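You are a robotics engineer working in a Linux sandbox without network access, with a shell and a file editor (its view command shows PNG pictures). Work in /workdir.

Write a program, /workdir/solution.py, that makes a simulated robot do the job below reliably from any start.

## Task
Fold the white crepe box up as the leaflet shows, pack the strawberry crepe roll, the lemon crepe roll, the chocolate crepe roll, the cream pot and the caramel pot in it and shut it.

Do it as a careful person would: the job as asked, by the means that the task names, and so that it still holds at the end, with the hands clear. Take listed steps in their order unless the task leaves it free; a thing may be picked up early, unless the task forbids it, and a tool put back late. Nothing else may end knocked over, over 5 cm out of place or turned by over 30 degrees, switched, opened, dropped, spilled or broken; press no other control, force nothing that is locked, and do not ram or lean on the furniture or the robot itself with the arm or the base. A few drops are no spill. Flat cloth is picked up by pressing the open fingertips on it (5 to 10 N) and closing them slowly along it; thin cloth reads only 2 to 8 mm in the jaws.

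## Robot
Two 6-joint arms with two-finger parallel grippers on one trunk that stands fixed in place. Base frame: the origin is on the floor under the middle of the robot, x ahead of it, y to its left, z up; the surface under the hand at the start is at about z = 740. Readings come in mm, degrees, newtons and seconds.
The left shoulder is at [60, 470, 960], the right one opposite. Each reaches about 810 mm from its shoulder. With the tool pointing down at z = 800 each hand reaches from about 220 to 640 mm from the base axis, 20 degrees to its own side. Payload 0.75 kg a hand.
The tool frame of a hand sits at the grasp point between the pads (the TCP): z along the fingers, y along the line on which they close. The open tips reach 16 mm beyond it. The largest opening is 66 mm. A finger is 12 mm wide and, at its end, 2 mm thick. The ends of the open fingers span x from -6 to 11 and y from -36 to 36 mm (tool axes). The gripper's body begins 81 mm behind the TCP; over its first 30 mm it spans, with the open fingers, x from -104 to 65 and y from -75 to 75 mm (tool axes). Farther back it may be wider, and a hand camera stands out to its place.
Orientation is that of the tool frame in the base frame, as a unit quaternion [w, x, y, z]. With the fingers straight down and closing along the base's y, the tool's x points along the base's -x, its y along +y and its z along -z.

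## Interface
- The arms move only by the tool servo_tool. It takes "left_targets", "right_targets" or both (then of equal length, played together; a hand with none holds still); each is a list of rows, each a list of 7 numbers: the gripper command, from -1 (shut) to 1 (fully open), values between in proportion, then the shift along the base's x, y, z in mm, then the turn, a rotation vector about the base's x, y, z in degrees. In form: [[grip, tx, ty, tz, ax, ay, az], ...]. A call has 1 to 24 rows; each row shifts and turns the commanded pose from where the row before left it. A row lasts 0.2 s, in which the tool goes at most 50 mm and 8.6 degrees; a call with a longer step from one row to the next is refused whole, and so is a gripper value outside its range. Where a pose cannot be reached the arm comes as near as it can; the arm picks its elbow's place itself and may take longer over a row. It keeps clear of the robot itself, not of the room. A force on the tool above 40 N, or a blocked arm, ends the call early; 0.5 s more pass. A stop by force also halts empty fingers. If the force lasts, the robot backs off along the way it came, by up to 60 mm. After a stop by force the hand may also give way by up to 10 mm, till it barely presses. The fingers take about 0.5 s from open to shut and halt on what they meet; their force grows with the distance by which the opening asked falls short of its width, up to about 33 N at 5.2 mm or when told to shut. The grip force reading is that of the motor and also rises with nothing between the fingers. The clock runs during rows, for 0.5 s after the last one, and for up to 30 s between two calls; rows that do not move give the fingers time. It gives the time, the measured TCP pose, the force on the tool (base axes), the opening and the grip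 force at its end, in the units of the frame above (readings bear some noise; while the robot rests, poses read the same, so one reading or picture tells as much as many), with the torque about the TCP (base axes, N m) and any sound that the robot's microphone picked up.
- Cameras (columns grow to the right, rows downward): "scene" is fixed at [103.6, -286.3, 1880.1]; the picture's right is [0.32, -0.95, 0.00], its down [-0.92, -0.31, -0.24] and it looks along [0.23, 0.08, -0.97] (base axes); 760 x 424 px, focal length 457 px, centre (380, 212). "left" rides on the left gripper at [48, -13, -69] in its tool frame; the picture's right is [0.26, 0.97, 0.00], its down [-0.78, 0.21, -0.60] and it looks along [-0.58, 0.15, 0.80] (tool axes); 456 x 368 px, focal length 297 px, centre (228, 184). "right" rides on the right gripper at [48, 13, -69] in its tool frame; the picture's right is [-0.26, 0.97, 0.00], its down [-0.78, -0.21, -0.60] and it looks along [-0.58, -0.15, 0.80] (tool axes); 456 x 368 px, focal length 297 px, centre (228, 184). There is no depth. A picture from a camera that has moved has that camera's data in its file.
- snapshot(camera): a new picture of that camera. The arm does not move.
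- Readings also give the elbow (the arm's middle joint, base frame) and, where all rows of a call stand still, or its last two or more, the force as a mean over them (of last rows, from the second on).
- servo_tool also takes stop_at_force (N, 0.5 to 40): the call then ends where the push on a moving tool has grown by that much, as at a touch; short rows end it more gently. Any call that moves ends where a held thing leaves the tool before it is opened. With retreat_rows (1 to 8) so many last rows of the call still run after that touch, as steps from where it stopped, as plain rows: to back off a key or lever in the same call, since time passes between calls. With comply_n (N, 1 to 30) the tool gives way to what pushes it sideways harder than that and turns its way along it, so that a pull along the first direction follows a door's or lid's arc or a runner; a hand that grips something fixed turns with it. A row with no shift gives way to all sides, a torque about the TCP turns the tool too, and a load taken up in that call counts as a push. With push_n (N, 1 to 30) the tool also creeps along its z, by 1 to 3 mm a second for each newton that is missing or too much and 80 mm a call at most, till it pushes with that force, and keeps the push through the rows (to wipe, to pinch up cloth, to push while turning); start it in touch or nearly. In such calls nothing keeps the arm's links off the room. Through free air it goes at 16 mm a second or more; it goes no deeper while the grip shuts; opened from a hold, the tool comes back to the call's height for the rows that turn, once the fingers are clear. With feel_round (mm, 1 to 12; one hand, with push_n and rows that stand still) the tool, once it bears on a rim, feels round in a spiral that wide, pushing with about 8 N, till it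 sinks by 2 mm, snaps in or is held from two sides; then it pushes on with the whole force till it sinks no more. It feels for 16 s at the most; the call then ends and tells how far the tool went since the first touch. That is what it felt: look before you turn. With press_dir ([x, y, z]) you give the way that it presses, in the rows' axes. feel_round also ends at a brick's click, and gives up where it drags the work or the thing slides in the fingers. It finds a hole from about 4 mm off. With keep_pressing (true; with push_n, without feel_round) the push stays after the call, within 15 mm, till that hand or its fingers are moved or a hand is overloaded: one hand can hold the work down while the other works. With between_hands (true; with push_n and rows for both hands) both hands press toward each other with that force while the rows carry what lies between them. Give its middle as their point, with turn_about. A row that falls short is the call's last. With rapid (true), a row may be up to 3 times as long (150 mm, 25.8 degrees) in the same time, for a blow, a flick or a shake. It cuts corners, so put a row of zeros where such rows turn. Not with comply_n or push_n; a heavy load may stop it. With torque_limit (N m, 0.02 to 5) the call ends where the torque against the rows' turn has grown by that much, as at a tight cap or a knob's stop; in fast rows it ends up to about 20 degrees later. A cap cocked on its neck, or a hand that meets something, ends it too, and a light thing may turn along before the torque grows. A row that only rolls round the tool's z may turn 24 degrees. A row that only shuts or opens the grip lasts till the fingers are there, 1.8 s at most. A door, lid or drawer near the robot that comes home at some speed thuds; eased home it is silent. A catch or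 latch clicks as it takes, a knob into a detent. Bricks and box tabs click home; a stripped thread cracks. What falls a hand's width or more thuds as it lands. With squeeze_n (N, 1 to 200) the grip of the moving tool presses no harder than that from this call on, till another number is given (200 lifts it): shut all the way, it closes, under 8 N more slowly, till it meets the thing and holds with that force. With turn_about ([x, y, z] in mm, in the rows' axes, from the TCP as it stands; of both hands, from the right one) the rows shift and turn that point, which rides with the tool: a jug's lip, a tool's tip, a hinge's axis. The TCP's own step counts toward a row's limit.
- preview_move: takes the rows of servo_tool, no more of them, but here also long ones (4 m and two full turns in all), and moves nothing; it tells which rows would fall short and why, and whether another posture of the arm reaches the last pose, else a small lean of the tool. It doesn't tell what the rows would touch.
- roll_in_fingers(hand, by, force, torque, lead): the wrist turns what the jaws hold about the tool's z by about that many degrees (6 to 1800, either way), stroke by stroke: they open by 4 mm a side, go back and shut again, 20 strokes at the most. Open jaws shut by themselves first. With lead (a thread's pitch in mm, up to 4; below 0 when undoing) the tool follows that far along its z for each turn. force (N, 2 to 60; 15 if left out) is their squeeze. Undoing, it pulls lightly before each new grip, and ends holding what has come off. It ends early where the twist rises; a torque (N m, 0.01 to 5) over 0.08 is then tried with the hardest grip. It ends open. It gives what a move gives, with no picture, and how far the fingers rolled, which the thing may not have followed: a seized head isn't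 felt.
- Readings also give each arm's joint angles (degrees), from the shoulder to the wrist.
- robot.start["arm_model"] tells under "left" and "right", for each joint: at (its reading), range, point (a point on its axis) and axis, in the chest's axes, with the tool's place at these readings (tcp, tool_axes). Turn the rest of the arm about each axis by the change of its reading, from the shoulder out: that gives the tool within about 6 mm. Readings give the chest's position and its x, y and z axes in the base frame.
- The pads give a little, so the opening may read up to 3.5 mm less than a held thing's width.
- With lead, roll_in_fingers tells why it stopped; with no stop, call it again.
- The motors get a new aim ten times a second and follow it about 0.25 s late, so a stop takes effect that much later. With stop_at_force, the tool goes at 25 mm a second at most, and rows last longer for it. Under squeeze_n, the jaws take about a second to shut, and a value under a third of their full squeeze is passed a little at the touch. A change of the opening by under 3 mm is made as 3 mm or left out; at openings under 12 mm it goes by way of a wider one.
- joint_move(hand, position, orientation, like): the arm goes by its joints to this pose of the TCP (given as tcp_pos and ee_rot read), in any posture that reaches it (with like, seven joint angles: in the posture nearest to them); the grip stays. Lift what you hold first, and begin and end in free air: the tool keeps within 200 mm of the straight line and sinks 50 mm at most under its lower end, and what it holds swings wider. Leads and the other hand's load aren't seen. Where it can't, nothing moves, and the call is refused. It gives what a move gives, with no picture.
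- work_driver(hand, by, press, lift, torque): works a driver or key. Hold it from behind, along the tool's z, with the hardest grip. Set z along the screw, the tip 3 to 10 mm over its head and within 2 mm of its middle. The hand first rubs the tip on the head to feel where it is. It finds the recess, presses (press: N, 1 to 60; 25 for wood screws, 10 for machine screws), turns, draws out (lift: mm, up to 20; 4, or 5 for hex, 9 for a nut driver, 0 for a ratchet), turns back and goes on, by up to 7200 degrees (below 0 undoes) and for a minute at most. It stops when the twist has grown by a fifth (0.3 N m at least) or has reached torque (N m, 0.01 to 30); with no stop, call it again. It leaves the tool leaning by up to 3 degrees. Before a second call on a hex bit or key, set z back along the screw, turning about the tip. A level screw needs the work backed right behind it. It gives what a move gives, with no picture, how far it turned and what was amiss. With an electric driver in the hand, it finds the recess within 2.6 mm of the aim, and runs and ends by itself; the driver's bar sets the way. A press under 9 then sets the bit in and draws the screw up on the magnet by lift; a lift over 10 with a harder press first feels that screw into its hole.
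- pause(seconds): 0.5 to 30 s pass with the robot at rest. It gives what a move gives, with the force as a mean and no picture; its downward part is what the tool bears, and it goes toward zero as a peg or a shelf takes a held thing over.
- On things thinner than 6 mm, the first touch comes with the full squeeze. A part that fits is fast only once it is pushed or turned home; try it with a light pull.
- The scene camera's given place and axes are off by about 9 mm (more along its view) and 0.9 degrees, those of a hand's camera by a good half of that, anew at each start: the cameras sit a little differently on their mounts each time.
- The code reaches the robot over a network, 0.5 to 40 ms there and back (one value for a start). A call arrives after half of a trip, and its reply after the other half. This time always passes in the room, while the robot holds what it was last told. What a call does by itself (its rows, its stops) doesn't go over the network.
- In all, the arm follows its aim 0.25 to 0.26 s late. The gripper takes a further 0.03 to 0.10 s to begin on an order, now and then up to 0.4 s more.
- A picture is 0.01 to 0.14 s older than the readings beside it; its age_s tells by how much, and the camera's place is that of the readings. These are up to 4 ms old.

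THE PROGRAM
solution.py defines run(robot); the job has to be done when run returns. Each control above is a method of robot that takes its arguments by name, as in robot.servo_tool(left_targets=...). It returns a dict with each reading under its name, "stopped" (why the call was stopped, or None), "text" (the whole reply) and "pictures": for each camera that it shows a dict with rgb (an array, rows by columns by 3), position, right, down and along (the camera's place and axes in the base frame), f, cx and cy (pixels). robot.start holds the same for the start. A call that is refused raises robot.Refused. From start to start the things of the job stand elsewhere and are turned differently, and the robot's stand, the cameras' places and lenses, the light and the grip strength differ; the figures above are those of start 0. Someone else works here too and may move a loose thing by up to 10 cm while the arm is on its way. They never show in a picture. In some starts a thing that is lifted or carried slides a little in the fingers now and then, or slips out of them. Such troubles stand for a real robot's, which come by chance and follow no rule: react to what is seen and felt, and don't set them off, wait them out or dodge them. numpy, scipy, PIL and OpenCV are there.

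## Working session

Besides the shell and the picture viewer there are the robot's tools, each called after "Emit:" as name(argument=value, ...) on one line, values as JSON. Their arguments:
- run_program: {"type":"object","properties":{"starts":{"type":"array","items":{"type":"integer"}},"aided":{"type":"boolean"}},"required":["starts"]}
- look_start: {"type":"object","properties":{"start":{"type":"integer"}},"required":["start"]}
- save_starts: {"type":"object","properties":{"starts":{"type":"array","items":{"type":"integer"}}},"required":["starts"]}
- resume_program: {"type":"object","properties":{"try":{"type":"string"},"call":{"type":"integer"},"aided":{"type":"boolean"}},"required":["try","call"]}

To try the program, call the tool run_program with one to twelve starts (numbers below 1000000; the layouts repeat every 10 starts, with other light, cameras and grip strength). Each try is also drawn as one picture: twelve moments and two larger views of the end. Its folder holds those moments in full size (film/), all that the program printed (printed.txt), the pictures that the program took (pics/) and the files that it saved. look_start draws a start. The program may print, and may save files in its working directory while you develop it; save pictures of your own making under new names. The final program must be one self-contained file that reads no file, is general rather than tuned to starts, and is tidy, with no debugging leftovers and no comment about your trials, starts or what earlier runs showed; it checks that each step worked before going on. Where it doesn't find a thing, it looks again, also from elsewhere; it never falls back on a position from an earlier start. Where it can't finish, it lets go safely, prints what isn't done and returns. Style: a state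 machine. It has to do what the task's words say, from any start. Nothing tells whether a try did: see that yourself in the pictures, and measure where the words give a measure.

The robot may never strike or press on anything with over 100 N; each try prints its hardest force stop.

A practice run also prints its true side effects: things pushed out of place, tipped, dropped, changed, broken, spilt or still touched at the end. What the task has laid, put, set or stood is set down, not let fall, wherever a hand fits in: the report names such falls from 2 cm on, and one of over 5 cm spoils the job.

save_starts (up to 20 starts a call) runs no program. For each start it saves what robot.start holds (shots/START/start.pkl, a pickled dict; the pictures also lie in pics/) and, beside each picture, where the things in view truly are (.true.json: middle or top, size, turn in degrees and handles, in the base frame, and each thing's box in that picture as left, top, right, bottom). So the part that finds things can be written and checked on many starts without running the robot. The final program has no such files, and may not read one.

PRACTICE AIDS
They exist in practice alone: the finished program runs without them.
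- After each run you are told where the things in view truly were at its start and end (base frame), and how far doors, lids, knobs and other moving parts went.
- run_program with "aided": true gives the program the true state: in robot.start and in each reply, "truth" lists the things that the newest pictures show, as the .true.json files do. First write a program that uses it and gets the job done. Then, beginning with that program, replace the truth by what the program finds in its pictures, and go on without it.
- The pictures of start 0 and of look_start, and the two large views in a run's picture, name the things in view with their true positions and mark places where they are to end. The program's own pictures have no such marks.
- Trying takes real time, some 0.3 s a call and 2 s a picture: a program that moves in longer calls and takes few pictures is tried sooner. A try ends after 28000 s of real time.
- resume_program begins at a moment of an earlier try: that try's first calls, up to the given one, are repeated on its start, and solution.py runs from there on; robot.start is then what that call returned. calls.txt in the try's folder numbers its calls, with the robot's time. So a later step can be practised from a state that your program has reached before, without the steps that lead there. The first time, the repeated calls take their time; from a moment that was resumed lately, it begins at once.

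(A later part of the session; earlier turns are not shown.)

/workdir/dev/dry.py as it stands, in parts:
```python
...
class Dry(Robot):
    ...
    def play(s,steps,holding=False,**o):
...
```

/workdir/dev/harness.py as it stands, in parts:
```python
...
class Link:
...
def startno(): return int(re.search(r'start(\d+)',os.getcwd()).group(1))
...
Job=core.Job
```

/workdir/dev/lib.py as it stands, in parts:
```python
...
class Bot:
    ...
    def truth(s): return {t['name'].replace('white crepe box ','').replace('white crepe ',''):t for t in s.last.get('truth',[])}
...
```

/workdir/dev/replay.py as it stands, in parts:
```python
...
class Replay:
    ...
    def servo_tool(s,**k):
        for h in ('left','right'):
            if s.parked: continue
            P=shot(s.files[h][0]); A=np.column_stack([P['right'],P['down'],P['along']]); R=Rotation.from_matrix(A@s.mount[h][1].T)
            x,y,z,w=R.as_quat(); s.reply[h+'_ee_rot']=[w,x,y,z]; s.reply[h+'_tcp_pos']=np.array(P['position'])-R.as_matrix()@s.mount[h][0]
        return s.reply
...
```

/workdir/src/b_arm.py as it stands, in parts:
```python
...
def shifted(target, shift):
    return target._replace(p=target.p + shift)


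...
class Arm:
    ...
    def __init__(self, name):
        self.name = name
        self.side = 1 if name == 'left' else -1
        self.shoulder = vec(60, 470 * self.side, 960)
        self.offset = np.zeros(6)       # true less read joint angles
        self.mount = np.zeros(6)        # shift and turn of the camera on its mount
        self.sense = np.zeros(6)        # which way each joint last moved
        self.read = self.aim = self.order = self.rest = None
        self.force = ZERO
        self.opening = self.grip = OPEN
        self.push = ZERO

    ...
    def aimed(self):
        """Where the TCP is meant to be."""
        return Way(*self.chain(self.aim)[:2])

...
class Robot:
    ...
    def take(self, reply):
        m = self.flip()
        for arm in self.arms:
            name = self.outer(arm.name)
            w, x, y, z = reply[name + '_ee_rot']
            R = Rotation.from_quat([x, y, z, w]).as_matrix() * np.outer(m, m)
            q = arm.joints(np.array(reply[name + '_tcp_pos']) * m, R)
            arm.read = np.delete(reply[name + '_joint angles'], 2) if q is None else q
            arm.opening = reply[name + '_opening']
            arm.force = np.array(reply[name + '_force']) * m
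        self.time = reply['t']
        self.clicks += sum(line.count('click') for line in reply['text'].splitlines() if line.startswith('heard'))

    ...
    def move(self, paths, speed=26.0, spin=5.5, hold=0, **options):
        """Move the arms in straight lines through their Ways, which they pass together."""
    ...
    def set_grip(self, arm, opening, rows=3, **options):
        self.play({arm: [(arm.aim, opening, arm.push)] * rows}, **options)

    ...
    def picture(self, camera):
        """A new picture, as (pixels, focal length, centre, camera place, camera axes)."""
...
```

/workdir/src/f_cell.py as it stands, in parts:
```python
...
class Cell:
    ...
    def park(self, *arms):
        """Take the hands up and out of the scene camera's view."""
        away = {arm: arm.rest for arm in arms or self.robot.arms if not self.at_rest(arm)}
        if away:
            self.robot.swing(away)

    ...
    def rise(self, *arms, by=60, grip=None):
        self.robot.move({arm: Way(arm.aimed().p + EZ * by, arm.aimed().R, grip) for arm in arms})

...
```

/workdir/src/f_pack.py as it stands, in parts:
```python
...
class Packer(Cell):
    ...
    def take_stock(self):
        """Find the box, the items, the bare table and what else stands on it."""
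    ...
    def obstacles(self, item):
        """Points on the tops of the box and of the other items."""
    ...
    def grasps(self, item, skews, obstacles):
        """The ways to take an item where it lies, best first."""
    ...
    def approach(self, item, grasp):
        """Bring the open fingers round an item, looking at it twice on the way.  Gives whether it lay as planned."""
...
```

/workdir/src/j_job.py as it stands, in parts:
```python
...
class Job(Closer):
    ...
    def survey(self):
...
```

Emit:
resume_program(try="110_start6", call=100)

```text
start 6: the program ran to its end; ended at 398 s after 135 calls; force stops 0; side effects: takeaway lemon broken; picture: runs/114_start6/film.png
truly, at the start (base frame, mm): white crepe box middle [437.0, 29.0, 741.0], turned 175.0 degrees; strawberry crepe roll middle [337.0, 269.0, 750.0], turned 62.0 degrees; white crepe box inside top [437.0, 28.0, 743.0], turned 175.0 degrees; lemon crepe roll middle [553.0, 361.0, 750.0], turned 165.0 degrees; chocolate crepe roll middle [591.0, -385.0, 750.0], turned -9.0 degrees; cream pot middle [582.0, -525.0, 750.0], turned -39.0 degrees; caramel pot middle [443.0, -480.0, 750.0], turned -56.0 degrees; white crepe box lid middle [414.0, -231.0, 741.0], turned to 0.0 degrees (shut 90.0, open 0.0); white crepe box left lid wing middle [531.0, -245.0, 741.0], turned to 0.0 degrees (shut 90.0, open 0.0); white crepe box lid flap middle [403.0, -354.0, 741.0], turned to 0.0 degrees (shut 90.0, open 0.0); white crepe box back wall middle [425.0, -104.0, 741.0], turned to -0.0 degrees (shut 90.0, open 0.0); white crepe box right lid wing middle [296.0, -224.0, 741.0], turned to 0.0 degrees (shut 90.0, open 0.0); white crepe box left back ear middle [553.0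, -114.0, 741.0], turned to 0.0 degrees (shut 90.0, open 0.0); white crepe box right side middle [310.0, 41.0, 741.0], turned to 0.0 degrees (shut 90.0, open 0.0); white crepe box right back ear middle [298.0, -91.0, 741.0], turned to 0.0 degrees (shut 90.0, open 0.0); white crepe box right front ear middle [322.0, 173.0, 741.0], turned to -0.0 degrees (shut 90.0, open 0.0)
truly, at the end (base frame, mm): white crepe box middle [437.0, 29.0, 741.0], turned 175.0 degrees; strawberry crepe roll middle [396.0, 437.0, 750.0], turned 180.0 degrees; white crepe box inside top [437.0, 28.0, 743.0], turned 175.0 degrees; lemon crepe roll middle [552.0, 359.0, 750.0], turned 163.0 degrees; chocolate crepe roll middle [455.0, -559.0, 750.0], turned 4.0 degrees; cream pot middle [582.0, -525.0, 750.0], turned -39.0 degrees; caramel pot middle [443.0, -480.0, 750.0], turned -56.0 degrees; white crepe box inner wall middle [455.0, 221.0, 741.0], turned to 0.0 degrees (shut 90.0, open 0.0); white crepe box wall top middle [452.0, 192.0, 741.0], turned to -0.0 degrees (shut 90.0, open 0.0); white crepe box left front ear middle [577.0, 150.0, 741.0], turned to -0.0 degrees (shut 90.0, open 0.0); white crepe box front wall middle [449.0, 162.0, 741.0], turned to -0.0 degrees (shut 90.0, open 0.0); white crepe box right front ear middle [322.0, 173.0, 741.0], turned to -0.0 degrees (shut 90.0, open 0.0); napkin holder middle [857.0, 420.0, 787.0], turned -87.0 degrees; paper napkins middle [857.0, 420.0, 806.0], turned -87.0 degrees; white crepe box left side middle [565.0, 18.0, 741.0], turned to 0.0 degrees (shut 90.0, open 0.0); white crepe box right lid wing middle [296.0, -224.0, 741.0], turned to 0.0 degrees (shut 90.0, open 0.0)
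truly, parts that move: white crepe box lid turns from 90 (shut) to 0 (open) degrees: 0 at the start, 0 to 0 on the way, 0 at the end; white crepe box left lid wing turns from 90 (shut) to 0 (open) degrees: 0 at the start, 0 to 0 on the way, 0 at the end; white crepe box lid flap turns from 90 (shut) to 0 (open) degrees: 0 at the start, 0 to 0 on the way, 0 at the end; white crepe box back wall turns from 90 (shut) to 0 (open) degrees: -0 at the start, -0 to -0 on the way, -0 at the end; white crepe box right lid wing turns from 90 (shut) to 0 (open) degrees: 0 at the start, 0 to 0 on the way, 0 at the end; white crepe box left back ear turns from 90 (shut) to 0 (open) degrees: 0 at the start, 0 to 0 on the way, 0 at the end; white crepe box right side turns from 90 (shut) to 0 (open) degrees: 0 at the start, 0 to 0 on the way, 0 at the end; white crepe box right back ear turns from 90 (shut) to 0 (open) degrees: 0 at the start, 0 to 0 on the way, 0 at the end
28.8/28.8 28.8/28.8 29.0/29.0 29.0/29.0 29.0/29.0 29.0/29.0 29.0/29.0 29.0/29.0 27.6/22.3 28.1/21.9 28.3/24.4 28.3/22.1 28.1/22.1 27.8/24.6 28.5/24.6 28.5/20.9 27.6/21.2 28.3/22.1 28.1/21.6 27.8/21.4 27.8/21.4 27.6/21.4 28.3/21.4 27.6/20.7 27.6/23.7 27.6/20.9 28.1/21.2 28.3/20.7 27.6/20.7 28.1/22.1 28.3/21.2 28.1/21.9 28.1/21.4 28.3/21.4 27.6/20.5 28.5/22.1 28.1/22.3 28.3/21.9 27.8/21.4 27.6/21.4 27.6/22.5 28.5/22.8 27.6/21.2 28.3/22.1 28.1/21.9 (28.1, 0.0, 395.2) (21.9, 4.4, 396.5) (43.7, 0.0, 397.9)
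```

```bash
cd /workdir; cat > solution.py <<'E'
def run(robot):
    def grip(mms,dz=0,**k):
        r=robot.servo_tool(left_targets=[[max(-1,2*mm/66-1),0,0,dz,0,0,0] for mm in mms],**k)
        return r['left_opening'],r['left_grasp_force'],r['t']
    out=[]
    for i in range(40):
        a=grip([26.5]*6,squeeze_n=3.5); b=grip([26.5]*2,.2*(-1)**i); out.append('%s:%s/%s:%s'%(a[0],a[1],b[0],b[1])); t=grip([56]*3,squeeze_n=200)
    print(' '.join(out),a,b,t)
    robot.servo_tool(left_targets=[[1,0,0,20,0,0,0]]*3)
    for mm in (26.5,37.5,26.5,37.5): print(grip([mm]*6,squeeze_n=3.5),grip([mm]*2,3)); grip([60]*3,squeeze_n=200)
E
```

```text
(no output)
```

Emit:
resume_program(try="110_start6", call=100)

```text
start 6: the program ran to its end; ended at 419 s after 133 calls; force stops 0; side effects: takeaway lemon broken; picture: runs/115_start6/film.png
truly, at the start (base frame, mm): white crepe box middle [437.0, 29.0, 741.0], turned 175.0 degrees; strawberry crepe roll middle [337.0, 269.0, 750.0], turned 62.0 degrees; white crepe box inside top [437.0, 28.0, 743.0], turned 175.0 degrees; lemon crepe roll middle [553.0, 361.0, 750.0], turned 165.0 degrees; chocolate crepe roll middle [591.0, -385.0, 750.0], turned -9.0 degrees; cream pot middle [582.0, -525.0, 750.0], turned -39.0 degrees; caramel pot middle [443.0, -480.0, 750.0], turned -56.0 degrees; white crepe box lid middle [414.0, -231.0, 741.0], turned to 0.0 degrees (shut 90.0, open 0.0); white crepe box left lid wing middle [531.0, -245.0, 741.0], turned to 0.0 degrees (shut 90.0, open 0.0); white crepe box lid flap middle [403.0, -354.0, 741.0], turned to 0.0 degrees (shut 90.0, open 0.0); white crepe box back wall middle [425.0, -104.0, 741.0], turned to -0.0 degrees (shut 90.0, open 0.0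); white crepe box right lid wing middle [296.0, -224.0, 741.0], turned to 0.0 degrees (shut 90.0, open 0.0); white crepe box left back ear middle [553.0, -114.0, 741.0], turned to 0.0 degrees (shut 90.0, open 0.0); white crepe box right side middle [310.0, 41.0, 741.0], turned to 0.0 degrees (shut 90.0, open 0.0); white crepe box right back ear middle [298.0, -91.0, 741.0], turned to 0.0 degrees (shut 90.0, open 0.0); white crepe box right front ear middle [322.0, 173.0, 741.0], turned to -0.0 degrees (shut 90.0, open 0.0)
truly, at the end (base frame, mm): white crepe box middle [437.0, 29.0, 741.0], turned 175.0 degrees; strawberry crepe roll middle [396.0, 437.0, 750.0], turned 180.0 degrees; white crepe box inside top [437.0, 28.0, 743.0], turned 175.0 degrees; lemon crepe roll middle [552.0, 360.0, 750.0], turned 163.0 degrees; chocolate crepe roll middle [455.0, -559.0, 750.0], turned 4.0 degrees; cream pot middle [582.0, -525.0, 750.0], turned -39.0 degrees; caramel pot middle [443.0, -480.0, 750.0], turned -56.0 degrees; white crepe box inner wall middle [455.0, 221.0, 741.0], turned to 0.0 degrees (shut 90.0, open 0.0); white crepe box wall top middle [452.0, 192.0, 741.0], turned to -0.0 degrees (shut 90.0, open 0.0); white crepe box left front ear middle [577.0, 150.0, 741.0], turned to -0.0 degrees (shut 90.0, open 0.0); white crepe box front wall middle [449.0, 162.0, 741.0], turned to -0.0 degrees (shut 90.0, open 0.0); paper napkins middle [857.0, 420.0, 806.0], turned -87.0 degrees; white crepe box right front ear middle [322.0, 173.0, 741.0], turned to -0.0 degrees (shut 90.0, open 0.0); napkin holder middle [857.0, 420.0, 787.0], turned -87.0 degrees; white crepe box left side middle [565.0, 18.0, 741.0], turned to 0.0 degrees (shut 90.0, open 0.0); white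 crepe box right lid wing middle [296.0, -224.0, 741.0], turned to 0.0 degrees (shut 90.0, open 0.0)
truly, parts that move: white crepe box lid turns from 90 (shut) to 0 (open) degrees: 0 at the start, 0 to 0 on the way, 0 at the end; white crepe box left lid wing turns from 90 (shut) to 0 (open) degrees: 0 at the start, 0 to 0 on the way, 0 at the end; white crepe box lid flap turns from 90 (shut) to 0 (open) degrees: 0 at the start, 0 to 0 on the way, 0 at the end; white crepe box back wall turns from 90 (shut) to 0 (open) degrees: -0 at the start, -0 to -0 on the way, -0 at the end; white crepe box right lid wing turns from 90 (shut) to 0 (open) degrees: 0 at the start, 0 to 0 on the way, 0 at the end; white crepe box left back ear turns from 90 (shut) to 0 (open) degrees: 0 at the start, 0 to 0 on the way, 0 at the end; white crepe box right side turns from 90 (shut) to 0 (open) degrees: 0 at the start, 0 to 0 on the way, 0 at the end; white crepe box right back ear turns from 90 (shut) to 0 (open) degrees: 0 at the start, 0 to 0 on the way, 0 at the end
26.9:0.0/26.9:0.2 28.1:0.2/28.1:0.1 28.1:0.1/28.1:0.0 28.1:0.0/28.1:0.1 28.1:0.1/28.1:0.0 28.1:0.1/28.1:0.1 28.1:0.0/28.1:0.0 28.1:0.0/28.1:0.1 28.1:0.1/28.1:0.1 28.1:0.0/28.1:0.1 28.1:0.0/28.1:0.0 25.8:1.2/25.8:1.5 27.8:0.1/27.8:0.0 27.8:0.0/27.8:0.1 27.8:0.1/27.8:0.1 27.8:0.0/27.8:0.0 27.8:0.1/27.8:0.0 27.8:0.0/27.8:0.0 27.8:0.3/27.8:0.2 27.8:0.1/27.8:0.1 27.8:0.0/27.8:0.0 27.8:0.5/27.8:0.2 27.8:0.1/27.8:0.1 27.8:0.2/27.8:0.0 27.8:0.3/27.8:0.2 27.8:0.0/27.8:0.1 27.8:0.1/27.8:0.1 27.8:0.0/27.8:0.1 27.8:0.1/27.8:0.1 27.8:0.0/27.8:0.2 27.8:0.0/27.8:0.1 27.8:0.4/27.8:0.7 27.8:0.7/27.8:0.3 27.8:0.0/27.8:0.0 27.8:0.1/27.8:0.0 27.8:0.1/27.8:0.1 27.8:0.1/27.8:0.1 27.8:0.1/28.1:0.3 28.1:0.1/28.1:0.1 28.1:0.1/28.1:0.1 (28.1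, 0.1, 392.1) (28.1, 0.1, 393.0) (55.9, 0.0, 394.4)
(26.9, 0.1, 399.6) (26.9, 0.0, 400.6)
(39.1, 0.0, 405.1) (39.1, 0.2, 406.0)
(26.0, 0.2, 411.1) (26.0, 0.0, 412.0)
(36.1, 0.1, 416.3) (36.1, 0.0, 417.3)
```

Emit:
resume_program(try="110_start6", call=39)

```text
start 6: the program ran to its end; ended at 321 s after 133 calls; force stops 0; side effects: takeaway strawberry broken; picture: runs/116_start6/film.png
truly, at the start (base frame, mm): white crepe box middle [437.0, 29.0, 741.0], turned 175.0 degrees; strawberry crepe roll middle [337.0, 269.0, 750.0], turned 62.0 degrees; white crepe box inside top [437.0, 28.0, 743.0], turned 175.0 degrees; lemon crepe roll middle [553.0, 361.0, 750.0], turned 165.0 degrees; chocolate crepe roll middle [591.0, -385.0, 750.0], turned -9.0 degrees; cream pot middle [582.0, -525.0, 750.0], turned -39.0 degrees; caramel pot middle [443.0, -480.0, 750.0], turned -56.0 degrees; white crepe box lid middle [414.0, -231.0, 741.0], turned to 0.0 degrees (shut 90.0, open 0.0); white crepe box left lid wing middle [531.0, -245.0, 741.0], turned to 0.0 degrees (shut 90.0, open 0.0); white crepe box lid flap middle [403.0, -354.0, 741.0], turned to 0.0 degrees (shut 90.0, open 0.0); white crepe box back wall middle [425.0, -104.0, 741.0], turned to -0.0 degrees (shut 90.0, open 0.0); white crepe box right lid wing middle [296.0, -224.0, 741.0], turned to 0.0 degrees (shut 90.0, open 0.0); white crepe box left back ear middle [553.0, -114.0, 741.0], turned to 0.0 degrees (shut 90.0, open 0.0); white crepe box right side middle [310.0, 41.0, 741.0], turned to 0.0 degrees (shut 90.0, open 0.0); white crepe box right back ear middle [298.0, -91.0, 741.0], turned to 0.0 degrees (shut 90.0, open 0.0); white crepe box right front ear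 middle [322.0, 173.0, 741.0], turned to -0.0 degrees (shut 90.0, open 0.0)
truly, at the end (base frame, mm): white crepe box middle [437.0, 29.0, 741.0], turned 175.0 degrees; strawberry crepe roll middle [337.0, 270.0, 750.0], turned 62.0 degrees; white crepe box inside top [437.0, 28.0, 743.0], turned 175.0 degrees; lemon crepe roll middle [553.0, 361.0, 750.0], turned 165.0 degrees; chocolate crepe roll middle [591.0, -385.0, 750.0], turned -9.0 degrees; cream pot middle [582.0, -525.0, 750.0], turned -39.0 degrees; caramel pot middle [443.0, -480.0, 750.0], turned -56.0 degrees; white crepe box right front ear middle [322.0, 173.0, 741.0], turned to -0.0 degrees (shut 90.0, open 0.0); white crepe box inner wall middle [455.0, 221.0, 741.0], turned to 0.0 degrees (shut 90.0, open 0.0); white crepe box wall top middle [452.0, 192.0, 741.0], turned to -0.0 degrees (shut 90.0, open 0.0); white crepe box front wall middle [449.0, 162.0, 741.0], turned to -0.0 degrees (shut 90.0, open 0.0); white crepe box right side middle [310.0, 41.0, 741.0], turned to 0.0 degrees (shut 90.0, open 0.0); white crepe box left front ear middle [577.0, 150.0, 741.0], turned to -0.0 degrees (shut 90.0, open 0.0); white crepe box left side middle [565.0, 18.0, 741.0], turned to 0.0 degrees (shut 90.0, open 0.0); white crepe box right lid wing middle [296.0, -224.0, 741.0], turned to 0.0 degrees (shut 90.0, open 0.0); white crepe box right back ear middle [298.0, -91.0, 741.0], turned to 0.0 degrees (shut 90.0, open 0.0)
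truly, parts that move: white crepe box lid turns from 90 (shut) to 0 (open) degrees: 0 at the start, 0 to 0 on the way, 0 at the end; white crepe box left lid wing turns from 90 (shut) to 0 (open) degrees: 0 at the start, 0 to 0 on the way, 0 at the end; white crepe box lid flap turns from 90 (shut) to 0 (open) degrees: 0 at the start, 0 to 0 on the way, 0 at the end; white crepe box back wall turns from 90 (shut) to 0 (open) degrees: -0 at the start, -0 to -0 on the way, -0 at the end; white crepe box right lid wing turns from 90 (shut) to 0 (open) degrees: 0 at the start, 0 to 0 on the way, 0 at the end; white crepe box left back ear turns from 90 (shut) to 0 (open) degrees: 0 at the start, 0 to 0 on the way, 0 at the end; white crepe box right side turns from 90 (shut) to 0 (open) degrees: 0 at the start, 0 to 0 on the way, 0 at the end; white crepe box right back ear turns from 90 (shut) to 0 (open) degrees: 0 at the start, 0 to 0 on the way, 0 at the end
26.9:4.6/26.9:3.8 27.1:3.1/27.4:3.7 27.6:3.3/27.6:3.0 26.7:4.8/26.7:4.2 26.2:3.0/26.9:0.8 28.1:0.1/28.1:0.1 28.1:0.0/28.1:0.0 28.1:0.1/28.1:0.1 28.1:0.3/28.1:0.3 25.5:1.6/25.5:1.8 26.5:0.3/26.7:0.4 27.6:0.2/27.6:0.1 27.6:0.0/27.6:0.0 27.6:0.0/27.6:0.1 27.6:0.0/27.6:0.3 27.6:0.0/27.6:0.0 27.6:0.0/27.6:0.1 27.6:0.0/27.6:0.3 27.6:0.1/27.8:0.3 27.8:0.1/27.8:0.1 27.8:0.0/27.8:0.4 27.8:0.2/27.8:0.2 27.8:0.0/27.8:0.0 27.8:0.0/27.8:0.0 27.8:0.2/27.8:0.1 27.8:0.0/27.8:0.1 27.8:0.1/27.8:0.1 27.8:0.1/27.8:0.4 27.8:0.0/27.8:0.1 27.8:0.0/27.8:0.1 27.8:0.0/27.8:0.2 27.8:0.0/27.8:0.0 27.8:0.1/27.8:0.3 27.8:0.1/27.8:0.0 27.8:0.0/27.8:0.1 27.8:0.0/27.8:0.0 27.8:0.1/27.8:0.3 27.8:0.1/27.8:0.0 27.8:0.1/27.8:0.1 27.8:0.1/27.8:0.1 (27.8, 0.1, 294.9) (27.8, 0.1, 295.8) (55.9, 0.1, 297.2)
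(26.0, 0.1, 302.5) (26.0, 0.1, 303.4)
(38.0, 0.0, 307.7) (38.0, 0.1, 308.6)
(26.0, 0.1, 313.7) (26.0, 0.0, 314.7)
(38.0, 0.0, 319.0) (38.0, 0.1, 319.9)
```

```bash
cd /workdir; python3 - <<'E'
import re
p='src/b_arm.py'; s=open(p).read()
s=s.replace("""        self.force = ZERO
        self.opening""","""        self.force, self.squeeze = ZERO, 0.0
        self.opening""")
s=s.replace("""            arm.opening = reply[name + '_opening']
""","""            arm.opening, arm.squeeze = reply[name + '_opening'], reply[name + '_grasp_force']
""")
open(p,'w').write(s)
E
cat > solution.py <<'E'
import sys; sys.path.insert(0,'/workdir/dev')
from harness import *
@experiment
def run(robot):
    j=Job(Link(robot)); j.survey(); j.take_stock(); r=j.robot
    for item in (j.items[startno()%3],j.items[3+startno()%2]):
        g=j.grasps(item,(0,) if startno()%2 else (25,-25),j.obstacles(item))
        if not g or not j.approach(item,g[0]): print('no grasp'); continue
        arm=g[0].arm; print(item.name,g[0][2:])
        for i in range(22):
            out=[]
            for opening in item.width+2.6-3.3*np.arange(4):
                r.set_grip(arm,opening,3); out.append('%s:%s'%(arm.opening,arm.squeeze))
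                if arm.squeeze>2: break
            r.move({arm:shifted(arm.aimed(),EZ*.3*(-1)**i)}); print(' '.join(out),'|',arm.opening,arm.squeeze)
            r.set_grip(arm,item.width+11,3)
        j.rise(arm,by=90); j.park()
E
```

```text
(no output)
```

Emit:
run_program(starts=[6,3], aided=true)

```text
start 6: the program ran to its end; ended at 367 s after 301 calls; force stops 0; side effects: takeaway strawberry broken; picture: runs/117_start6/film.png
truly, at the start (base frame, mm): white crepe box middle [437.0, 29.0, 741.0], turned 175.0 degrees; strawberry crepe roll middle [337.0, 269.0, 750.0], turned 62.0 degrees; white crepe box inside top [437.0, 28.0, 743.0], turned 175.0 degrees; lemon crepe roll middle [553.0, 361.0, 750.0], turned 165.0 degrees; chocolate crepe roll middle [591.0, -385.0, 750.0], turned -9.0 degrees; cream pot middle [582.0, -525.0, 750.0], turned -39.0 degrees; caramel pot middle [443.0, -480.0, 750.0], turned -56.0 degrees; white crepe box lid middle [414.0, -231.0, 741.0], turned to 0.0 degrees (shut 90.0, open 0.0); white crepe box left lid wing middle [531.0, -245.0, 741.0], turned to 0.0 degrees (shut 90.0, open 0.0); white crepe box lid flap middle [403.0, -354.0, 741.0], turned to 0.0 degrees (shut 90.0, open 0.0); white crepe box back wall middle [425.0, -104.0, 741.0], turned to -0.0 degrees (shut 90.0, open 0.0); white crepe box right lid wing middle [296.0, -224.0, 741.0], turned to 0.0 degrees (shut 90.0, open 0.0); white crepe box left back ear middle [553.0, -114.0, 741.0], turned to 0.0 degrees (shut 90.0, open 0.0); white crepe box right side middle [310.0, 41.0, 741.0], turned to 0.0 degrees (shut 90.0, open 0.0); white crepe box right back ear middle [298.0, -91.0, 741.0], turned to 0.0 degrees (shut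 90.0, open 0.0); white crepe box right front ear middle [322.0, 173.0, 741.0], turned to -0.0 degrees (shut 90.0, open 0.0)
truly, at the end (base frame, mm): white crepe box middle [437.0, 29.0, 741.0], turned 175.0 degrees; strawberry crepe roll middle [337.0, 269.0, 750.0], turned 89.0 degrees; white crepe box inside top [437.0, 28.0, 743.0], turned 175.0 degrees; lemon crepe roll middle [553.0, 361.0, 750.0], turned 165.0 degrees; chocolate crepe roll middle [591.0, -385.0, 750.0], turned -9.0 degrees; cream pot middle [586.0, -526.0, 750.0], turned -39.0 degrees; caramel pot middle [443.0, -480.0, 750.0], turned -56.0 degrees; white crepe box right lid wing middle [296.0, -224.0, 741.0], turned to 0.0 degrees (shut 90.0, open 0.0); white crepe box right front ear middle [322.0, 173.0, 741.0], turned to 0.0 degrees (shut 90.0, open 0.0); white crepe box right back ear middle [298.0, -91.0, 741.0], turned to 0.0 degrees (shut 90.0, open 0.0); white crepe box right side middle [310.0, 41.0, 741.0], turned to 0.0 degrees (shut 90.0, open 0.0)
truly, parts that move: white crepe box lid turns from 90 (shut) to 0 (open) degrees: 0 at the start, 0 to 0 on the way, -0 at the end; white crepe box left lid wing turns from 90 (shut) to 0 (open) degrees: 0 at the start, 0 to 0 on the way, 0 at the end; white crepe box lid flap turns from 90 (shut) to 0 (open) degrees: 0 at the start, 0 to 0 on the way, 0 at the end; white crepe box back wall turns from 90 (shut) to 0 (open) degrees: -0 at the start, -0 to -0 on the way, 0 at the end; white crepe box right lid wing turns from 90 (shut) to 0 (open) degrees: 0 at the start, 0 to 0 on the way, 0 at the end; white crepe box left back ear turns from 90 (shut) to 0 (open) degrees: 0 at the start, 0 to 0 on the way, 0 at the end; white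 crepe box right side turns from 90 (shut) to 0 (open) degrees: 0 at the start, 0 to 0 on the way, 0 at the end; white crepe box right back ear turns from 90 (shut) to 0 (open) degrees: 0 at the start, 0 to 0 on the way, 0 at the end

start 3: the program ran to its end; ended at 368 s after 303 calls; force stops 0; side effects: takeaway strawberry broken; picture: runs/117_start3/film.png
truly, at the start (base frame, mm): white crepe box middle [446.0, 94.0, 741.0], turned -174.0 degrees; strawberry crepe roll middle [510.0, 460.0, 750.0], turned 2.0 degrees; white crepe box inside top [446.0, 93.0, 743.0], turned -174.0 degrees; lemon crepe roll middle [376.0, 347.0, 750.0], turned 18.0 degrees; chocolate crepe roll middle [641.0, -338.0, 750.0], turned 161.0 degrees; cream pot middle [482.0, -394.0, 750.0], turned 10.0 degrees; caramel pot middle [545.0, -498.0, 750.0], turned -169.0 degrees; white crepe box right side middle [319.0, 81.0, 741.0], turned to 0.0 degrees (shut 90.0, open 0.0); white crepe box right back ear middle [332.0, -51.0, 741.0], turned to 0.0 degrees (shut 90.0, open 0.0); white crepe box right lid wing middle [356.0, -181.0, 741.0], turned to 0.0 degrees (shut 90.0, open 0.0); white crepe box right front ear middle [305.0, 213.0, 741.0], turned to -0.0 degrees (shut 90.0, open 0.0); white crepe box back wall middle [460.0, -38.0, 741.0], turned to -0.0 degrees (shut 90.0, open 0.0); white crepe box front wall middle [433.0, 227.0, 741.0], turned to -0.0 degrees (shut 90.0, open 0.0); white crepe box lid middle [473.0, -166.0, 741.0], turned to 0.0 degrees (shut 90.0, open 0.0); white crepe box wall top middle [430.0, 257.0, 741.0], turned to -0.0 degrees (shut 90.0, open 0.0); white crepe box inner wall middle [427.0, 286.0, 741.0], turned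 to 0.0 degrees (shut 90.0, open 0.0)
truly, at the end (base frame, mm): white crepe box middle [446.0, 94.0, 741.0], turned -174.0 degrees; strawberry crepe roll middle [515.0, 458.0, 750.0], turned 3.0 degrees; white crepe box inside top [446.0, 93.0, 743.0], turned -174.0 degrees; lemon crepe roll middle [376.0, 347.0, 750.0], turned 18.0 degrees; chocolate crepe roll middle [641.0, -338.0, 750.0], turned 161.0 degrees; cream pot middle [482.0, -394.0, 750.0], turned 10.0 degrees; caramel pot middle [589.0, -493.0, 750.0], turned -179.0 degrees; white crepe box right front ear middle [305.0, 213.0, 741.0], turned to -0.0 degrees (shut 90.0, open 0.0); white crepe box right lid wing middle [356.0, -181.0, 741.0], turned to 0.0 degrees (shut 90.0, open 0.0); white crepe box right side middle [319.0, 81.0, 741.0], turned to 0.0 degrees (shut 90.0, open 0.0); white crepe box right back ear middle [332.0, -51.0, 741.0], turned to 0.0 degrees (shut 90.0, open 0.0); white crepe box inner wall middle [427.0, 286.0, 741.0], turned to 0.0 degrees (shut 90.0, open 0.0); white crepe box wall top middle [430.0, 257.0, 741.0], turned to -0.0 degrees (shut 90.0, open 0.0); white crepe box front wall middle [433.0, 227.0, 741.0], turned to -0.0 degrees (shut 90.0, open 0.0)
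truly, parts that move: white crepe box right side turns from 90 (shut) to 0 (open) degrees: 0 at the start, 0 to 0 on the way, 0 at the end; white crepe box right back ear turns from 90 (shut) to 0 (open) degrees: 0 at the start, 0 to 0 on the way, 0 at the end; white crepe box right lid wing turns from 90 (shut) to 0 (open) degrees: 0 at the start, 0 to 0 on the way, 0 at the end; white crepe box right front ear turns from 90 (shut) to 0 (open) degrees: -0 at the start, -0 to -0 on the way, -0 at the end; white crepe box back wall turns from 90 (shut) to 0 (open) degrees: -0 at the start, -0 to -0 on the way, -0 at the end; white crepe box front wall turns from 90 (shut) to 0 (open) degrees: -0 at the start, -0 to -0 on the way, -0 at the end; white crepe box lid turns from 90 (shut) to 0 (open) degrees: 0 at the start, 0 to 0 on the way, 0 at the end; white crepe box wall top turns from 90 (shut) to 0 (open) degrees: -0 at the start, -0 to -0 on the way, -0 at the end
```

```bash
cd /workdir; for r in runs/117_*; do grep -v "^\[" $r/log.txt | awk 'NR%2==1 || /roll|pot/'; done
```

```text
strawberry crepe roll (0, 0, 0)
!! 51 ['stopped in row 3 (left hand): the held thing left the tool; the commanded pose is now the measured one']
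34.6:0.0 31.4:0.2 28.5:0.2 25.0:2.0 | 25.0 2.7
34.2:0.0 31.0:0.0 28.2:0.1 23.7:1.8 | 23.7 2.3
34.6:0.0 31.7:0.1 27.8:0.4 24.0:3.3 | 24.0 3.9
34.9:0.0 31.0:0.1 28.2:0.9 25.0:1.6 | 25.0 0.6
34.9:0.1 31.0:0.1 28.2:0.0 23.0:1.6 | 23.0 1.4
34.2:0.0 31.0:0.1 28.2:0.1 23.0:2.0 | 23.0 1.8
35.2:0.0 31.0:0.1 28.2:0.0 23.0:1.9 | 23.0 1.4
34.2:0.1 31.0:0.0 28.2:0.1 23.0:2.2 | 23.0 1.6
34.2:0.1 31.0:0.1 28.2:0.1 23.0:1.4 | 23.0 1.9
35.2:0.1 31.0:0.1 28.2:0.1 23.0:2.1 | 23.0 1.4
35.2:0.1 31.0:0.0 28.2:0.1 23.0:2.1 | 23.0 2.0
35.2:0.1 31.0:0.0 28.2:0.1 23.0:1.8 | 23.0 1.9
caramel pot (100, 20, 0)
46.1:0.1 41.9:0.1 40.0:9.2 | 40.0 8.7
!! 201 ['stopped in row 3 (right hand): the held thing left the tool; the commanded pose is now the measured one']
45.8:0.1 42.6:2.6 | 42.6 2.1
45.1:0.1 42.6:1.8 41.9:16.3 | 41.9 16.2
45.1:0.1 42.6:2.2 | 42.6 1.8
45.1:0.0 42.6:1.2 41.6:16.7 | 41.6 16.5
46.1:0.1 42.6:2.3 | 42.6 1.5
45.1:0.0 42.2:0.0 39.4:0.7 35.5:0.2 | 35.5 0.4
45.4:0.0 42.6:0.2 38.4:0.0 35.5:0.0 | 35.5 0.1
45.4:0.0 42.6:0.0 38.7:0.1 35.5:0.0 | 35.5 0.1
45.4:0.0 42.6:0.0 38.7:0.0 35.5:0.1 | 35.5 0.0
45.4:0.1 42.6:0.0 38.7:0.1 35.5:0.1 | 35.5 0.0
strawberry crepe roll (205, 0, 0)
!! 45 ['stopped in row 3 (left hand): the held thing left the tool; the commanded pose is now the measured one']
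34.7:0.1 31.7:0.0 27.8:0.0 23.2:1.8 | 23.2 2.4
34.3:0.0 31.3:0.0 28.3:0.1 24.6:1.0 | 24.6 0.7
34.7:0.1 30.8:0.0 27.8:0.1 23.2:2.4 | 23.2 2.0
34.5:0.0 31.5:0.1 27.6:0.1 24.8:1.1 | 24.8 0.9
!! 100 ['stopped in row 3 (left hand): the held thing left the tool; the commanded pose is now the measured one']
34.5:0.0 31.5:0.1 27.6:0.2 24.8:1.3 | 24.8 0.6
34.3:0.0 31.3:0.0 28.3:0.1 24.6:0.9 | 24.6 1.2
!! 131 ['stopped in row 3 (left hand): the held thing left the tool; the commanded pose is now the measured one']
34.3:0.0 31.3:0.0 28.3:0.4 24.6:0.6 | 24.6 0.9
34.7:0.0 30.8:0.0 27.8:0.1 23.2:1.6 | 23.2 2.4
34.5:0.0 31.5:0.1 27.6:0.0 25.1:1.1 | 24.8 1.1
34.3:0.0 31.3:0.0 28.3:0.0 24.6:0.5 | 24.6 1.2
cream pot (0, 0, 0)
46.0:0.0 42.1:0.7 40.9:8.8 | 40.9 8.6
45.5:0.1 42.8:0.3 41.4:16.3 | 41.4 15.6
45.5:0.0 42.6:0.5 41.4:16.3 | 41.4 15.9
45.5:0.0 42.6:0.6 41.4:16.0 | 41.4 16.8
45.5:0.1 42.8:0.6 41.6:16.0 | 41.6 16.2
45.5:0.1 42.8:0.4 41.6:16.8 | 41.6 15.5
45.5:0.0 42.8:0.8 41.6:16.6 | 41.6 16.4
45.5:0.0 42.8:0.4 41.6:16.3 | 41.6 15.9
45.5:0.1 42.8:0.0 41.6:16.0 | 41.6 16.1
45.5:0.0 42.8:0.5 41.6:16.3 | 41.6 16.6
45.5:0.1 42.8:0.3 41.6:16.3 | 41.6 16.0
```

```bash
cd /workdir; for r in runs/117_*; do grep -v "^\[" $r/log.txt | head -7; done; ls -l --time-style=full-iso runs/11[3-7]_*/printed.txt | cut -c30-
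```

```text
strawberry crepe roll (0, 0, 0)
34.9:0.0 31.4:0.7 28.2:0.2 25.0:2.0 | 25.0 2.3
!! 51 ['stopped in row 3 (left hand): the held thing left the tool; the commanded pose is now the measured one']
34.9:0.1 31.0:0.1 28.2:0.7 23.4:4.9 | 23.4 4.1
34.6:0.0 31.4:0.2 28.5:0.2 25.0:2.0 | 25.0 2.7
!! 64 ['stopped in row 3 (left hand): the held thing left the tool; the commanded pose is now the measured one']
34.2:0.0 31.0:0.0 28.2:0.1 23.7:1.8 | 23.7 2.3
strawberry crepe roll (205, 0, 0)
!! 43 ['stopped in row 3 (left hand): the held thing left the tool; the commanded pose is now the measured one']
!! 45 ['stopped in row 3 (left hand): the held thing left the tool; the commanded pose is now the measured one']
35.0:0.1 31.3:0.8 28.1:0.4 24.6:0.9 | 24.8 1.1
34.7:0.1 31.7:0.0 27.8:0.0 23.2:1.8 | 23.2 2.4
34.3:0.1 31.3:0.0 28.3:0.1 23.2:2.1 | 23.2 2.3
34.3:0.0 31.3:0.0 28.3:0.1 24.6:1.0 | 24.6 0.7
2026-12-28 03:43:58.580484523 +0000 runs/113_start6/printed.txt
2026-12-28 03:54:47.764585698 +0000 runs/114_start6/printed.txt
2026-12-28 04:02:54.743333392 +0000 runs/115_start6/printed.txt
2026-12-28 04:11:26.956554049 +0000 runs/116_start6/printed.txt
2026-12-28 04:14:06.202978347 +0000 runs/117_start3/printed.txt
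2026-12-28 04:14:06.003798875 +0000 runs/117_start6/printed.txt
```

```bash
cd /workdir; cat > solution.py <<'E'
import sys; sys.path.insert(0,'/workdir/dev')
from harness import *
@experiment
def run(robot):
    j=Job(Link(robot)); j.survey(); j.take_stock(); r=j.robot
    for item,s in zip(j.items[:3],(1,2,3.5)):
        g=j.grasps(item,(0,),j.obstacles(item))
        if not g or not j.approach(item,g[0]): print('no grasp'); continue
        arm=g[0].arm; out=[]
        for i in range(10):
            r.play({arm:[(arm.aim,42+i%4,ZERO)]*2*(i>0)+[(arm.aim,0,ZERO)]*5},squeeze_n=s); out.append('%s:%s'%(arm.opening,arm.squeeze))
        r.move({arm:shifted(arm.aimed(),EZ*30)},speed=10); out.append('| %s:%s'%(arm.opening,arm.squeeze)); r.picture(arm.name); out.append(str(r.link.truth[item.name]['centre']))
        r.move({arm:shifted(arm.aimed(),-EZ*30)},speed=10); r.set_grip(arm,44,3,squeeze_n=200)
        print('S',s,' '.join(out))
        j.rise(arm,by=90); j.park()
E
```

```text
(no output)
```

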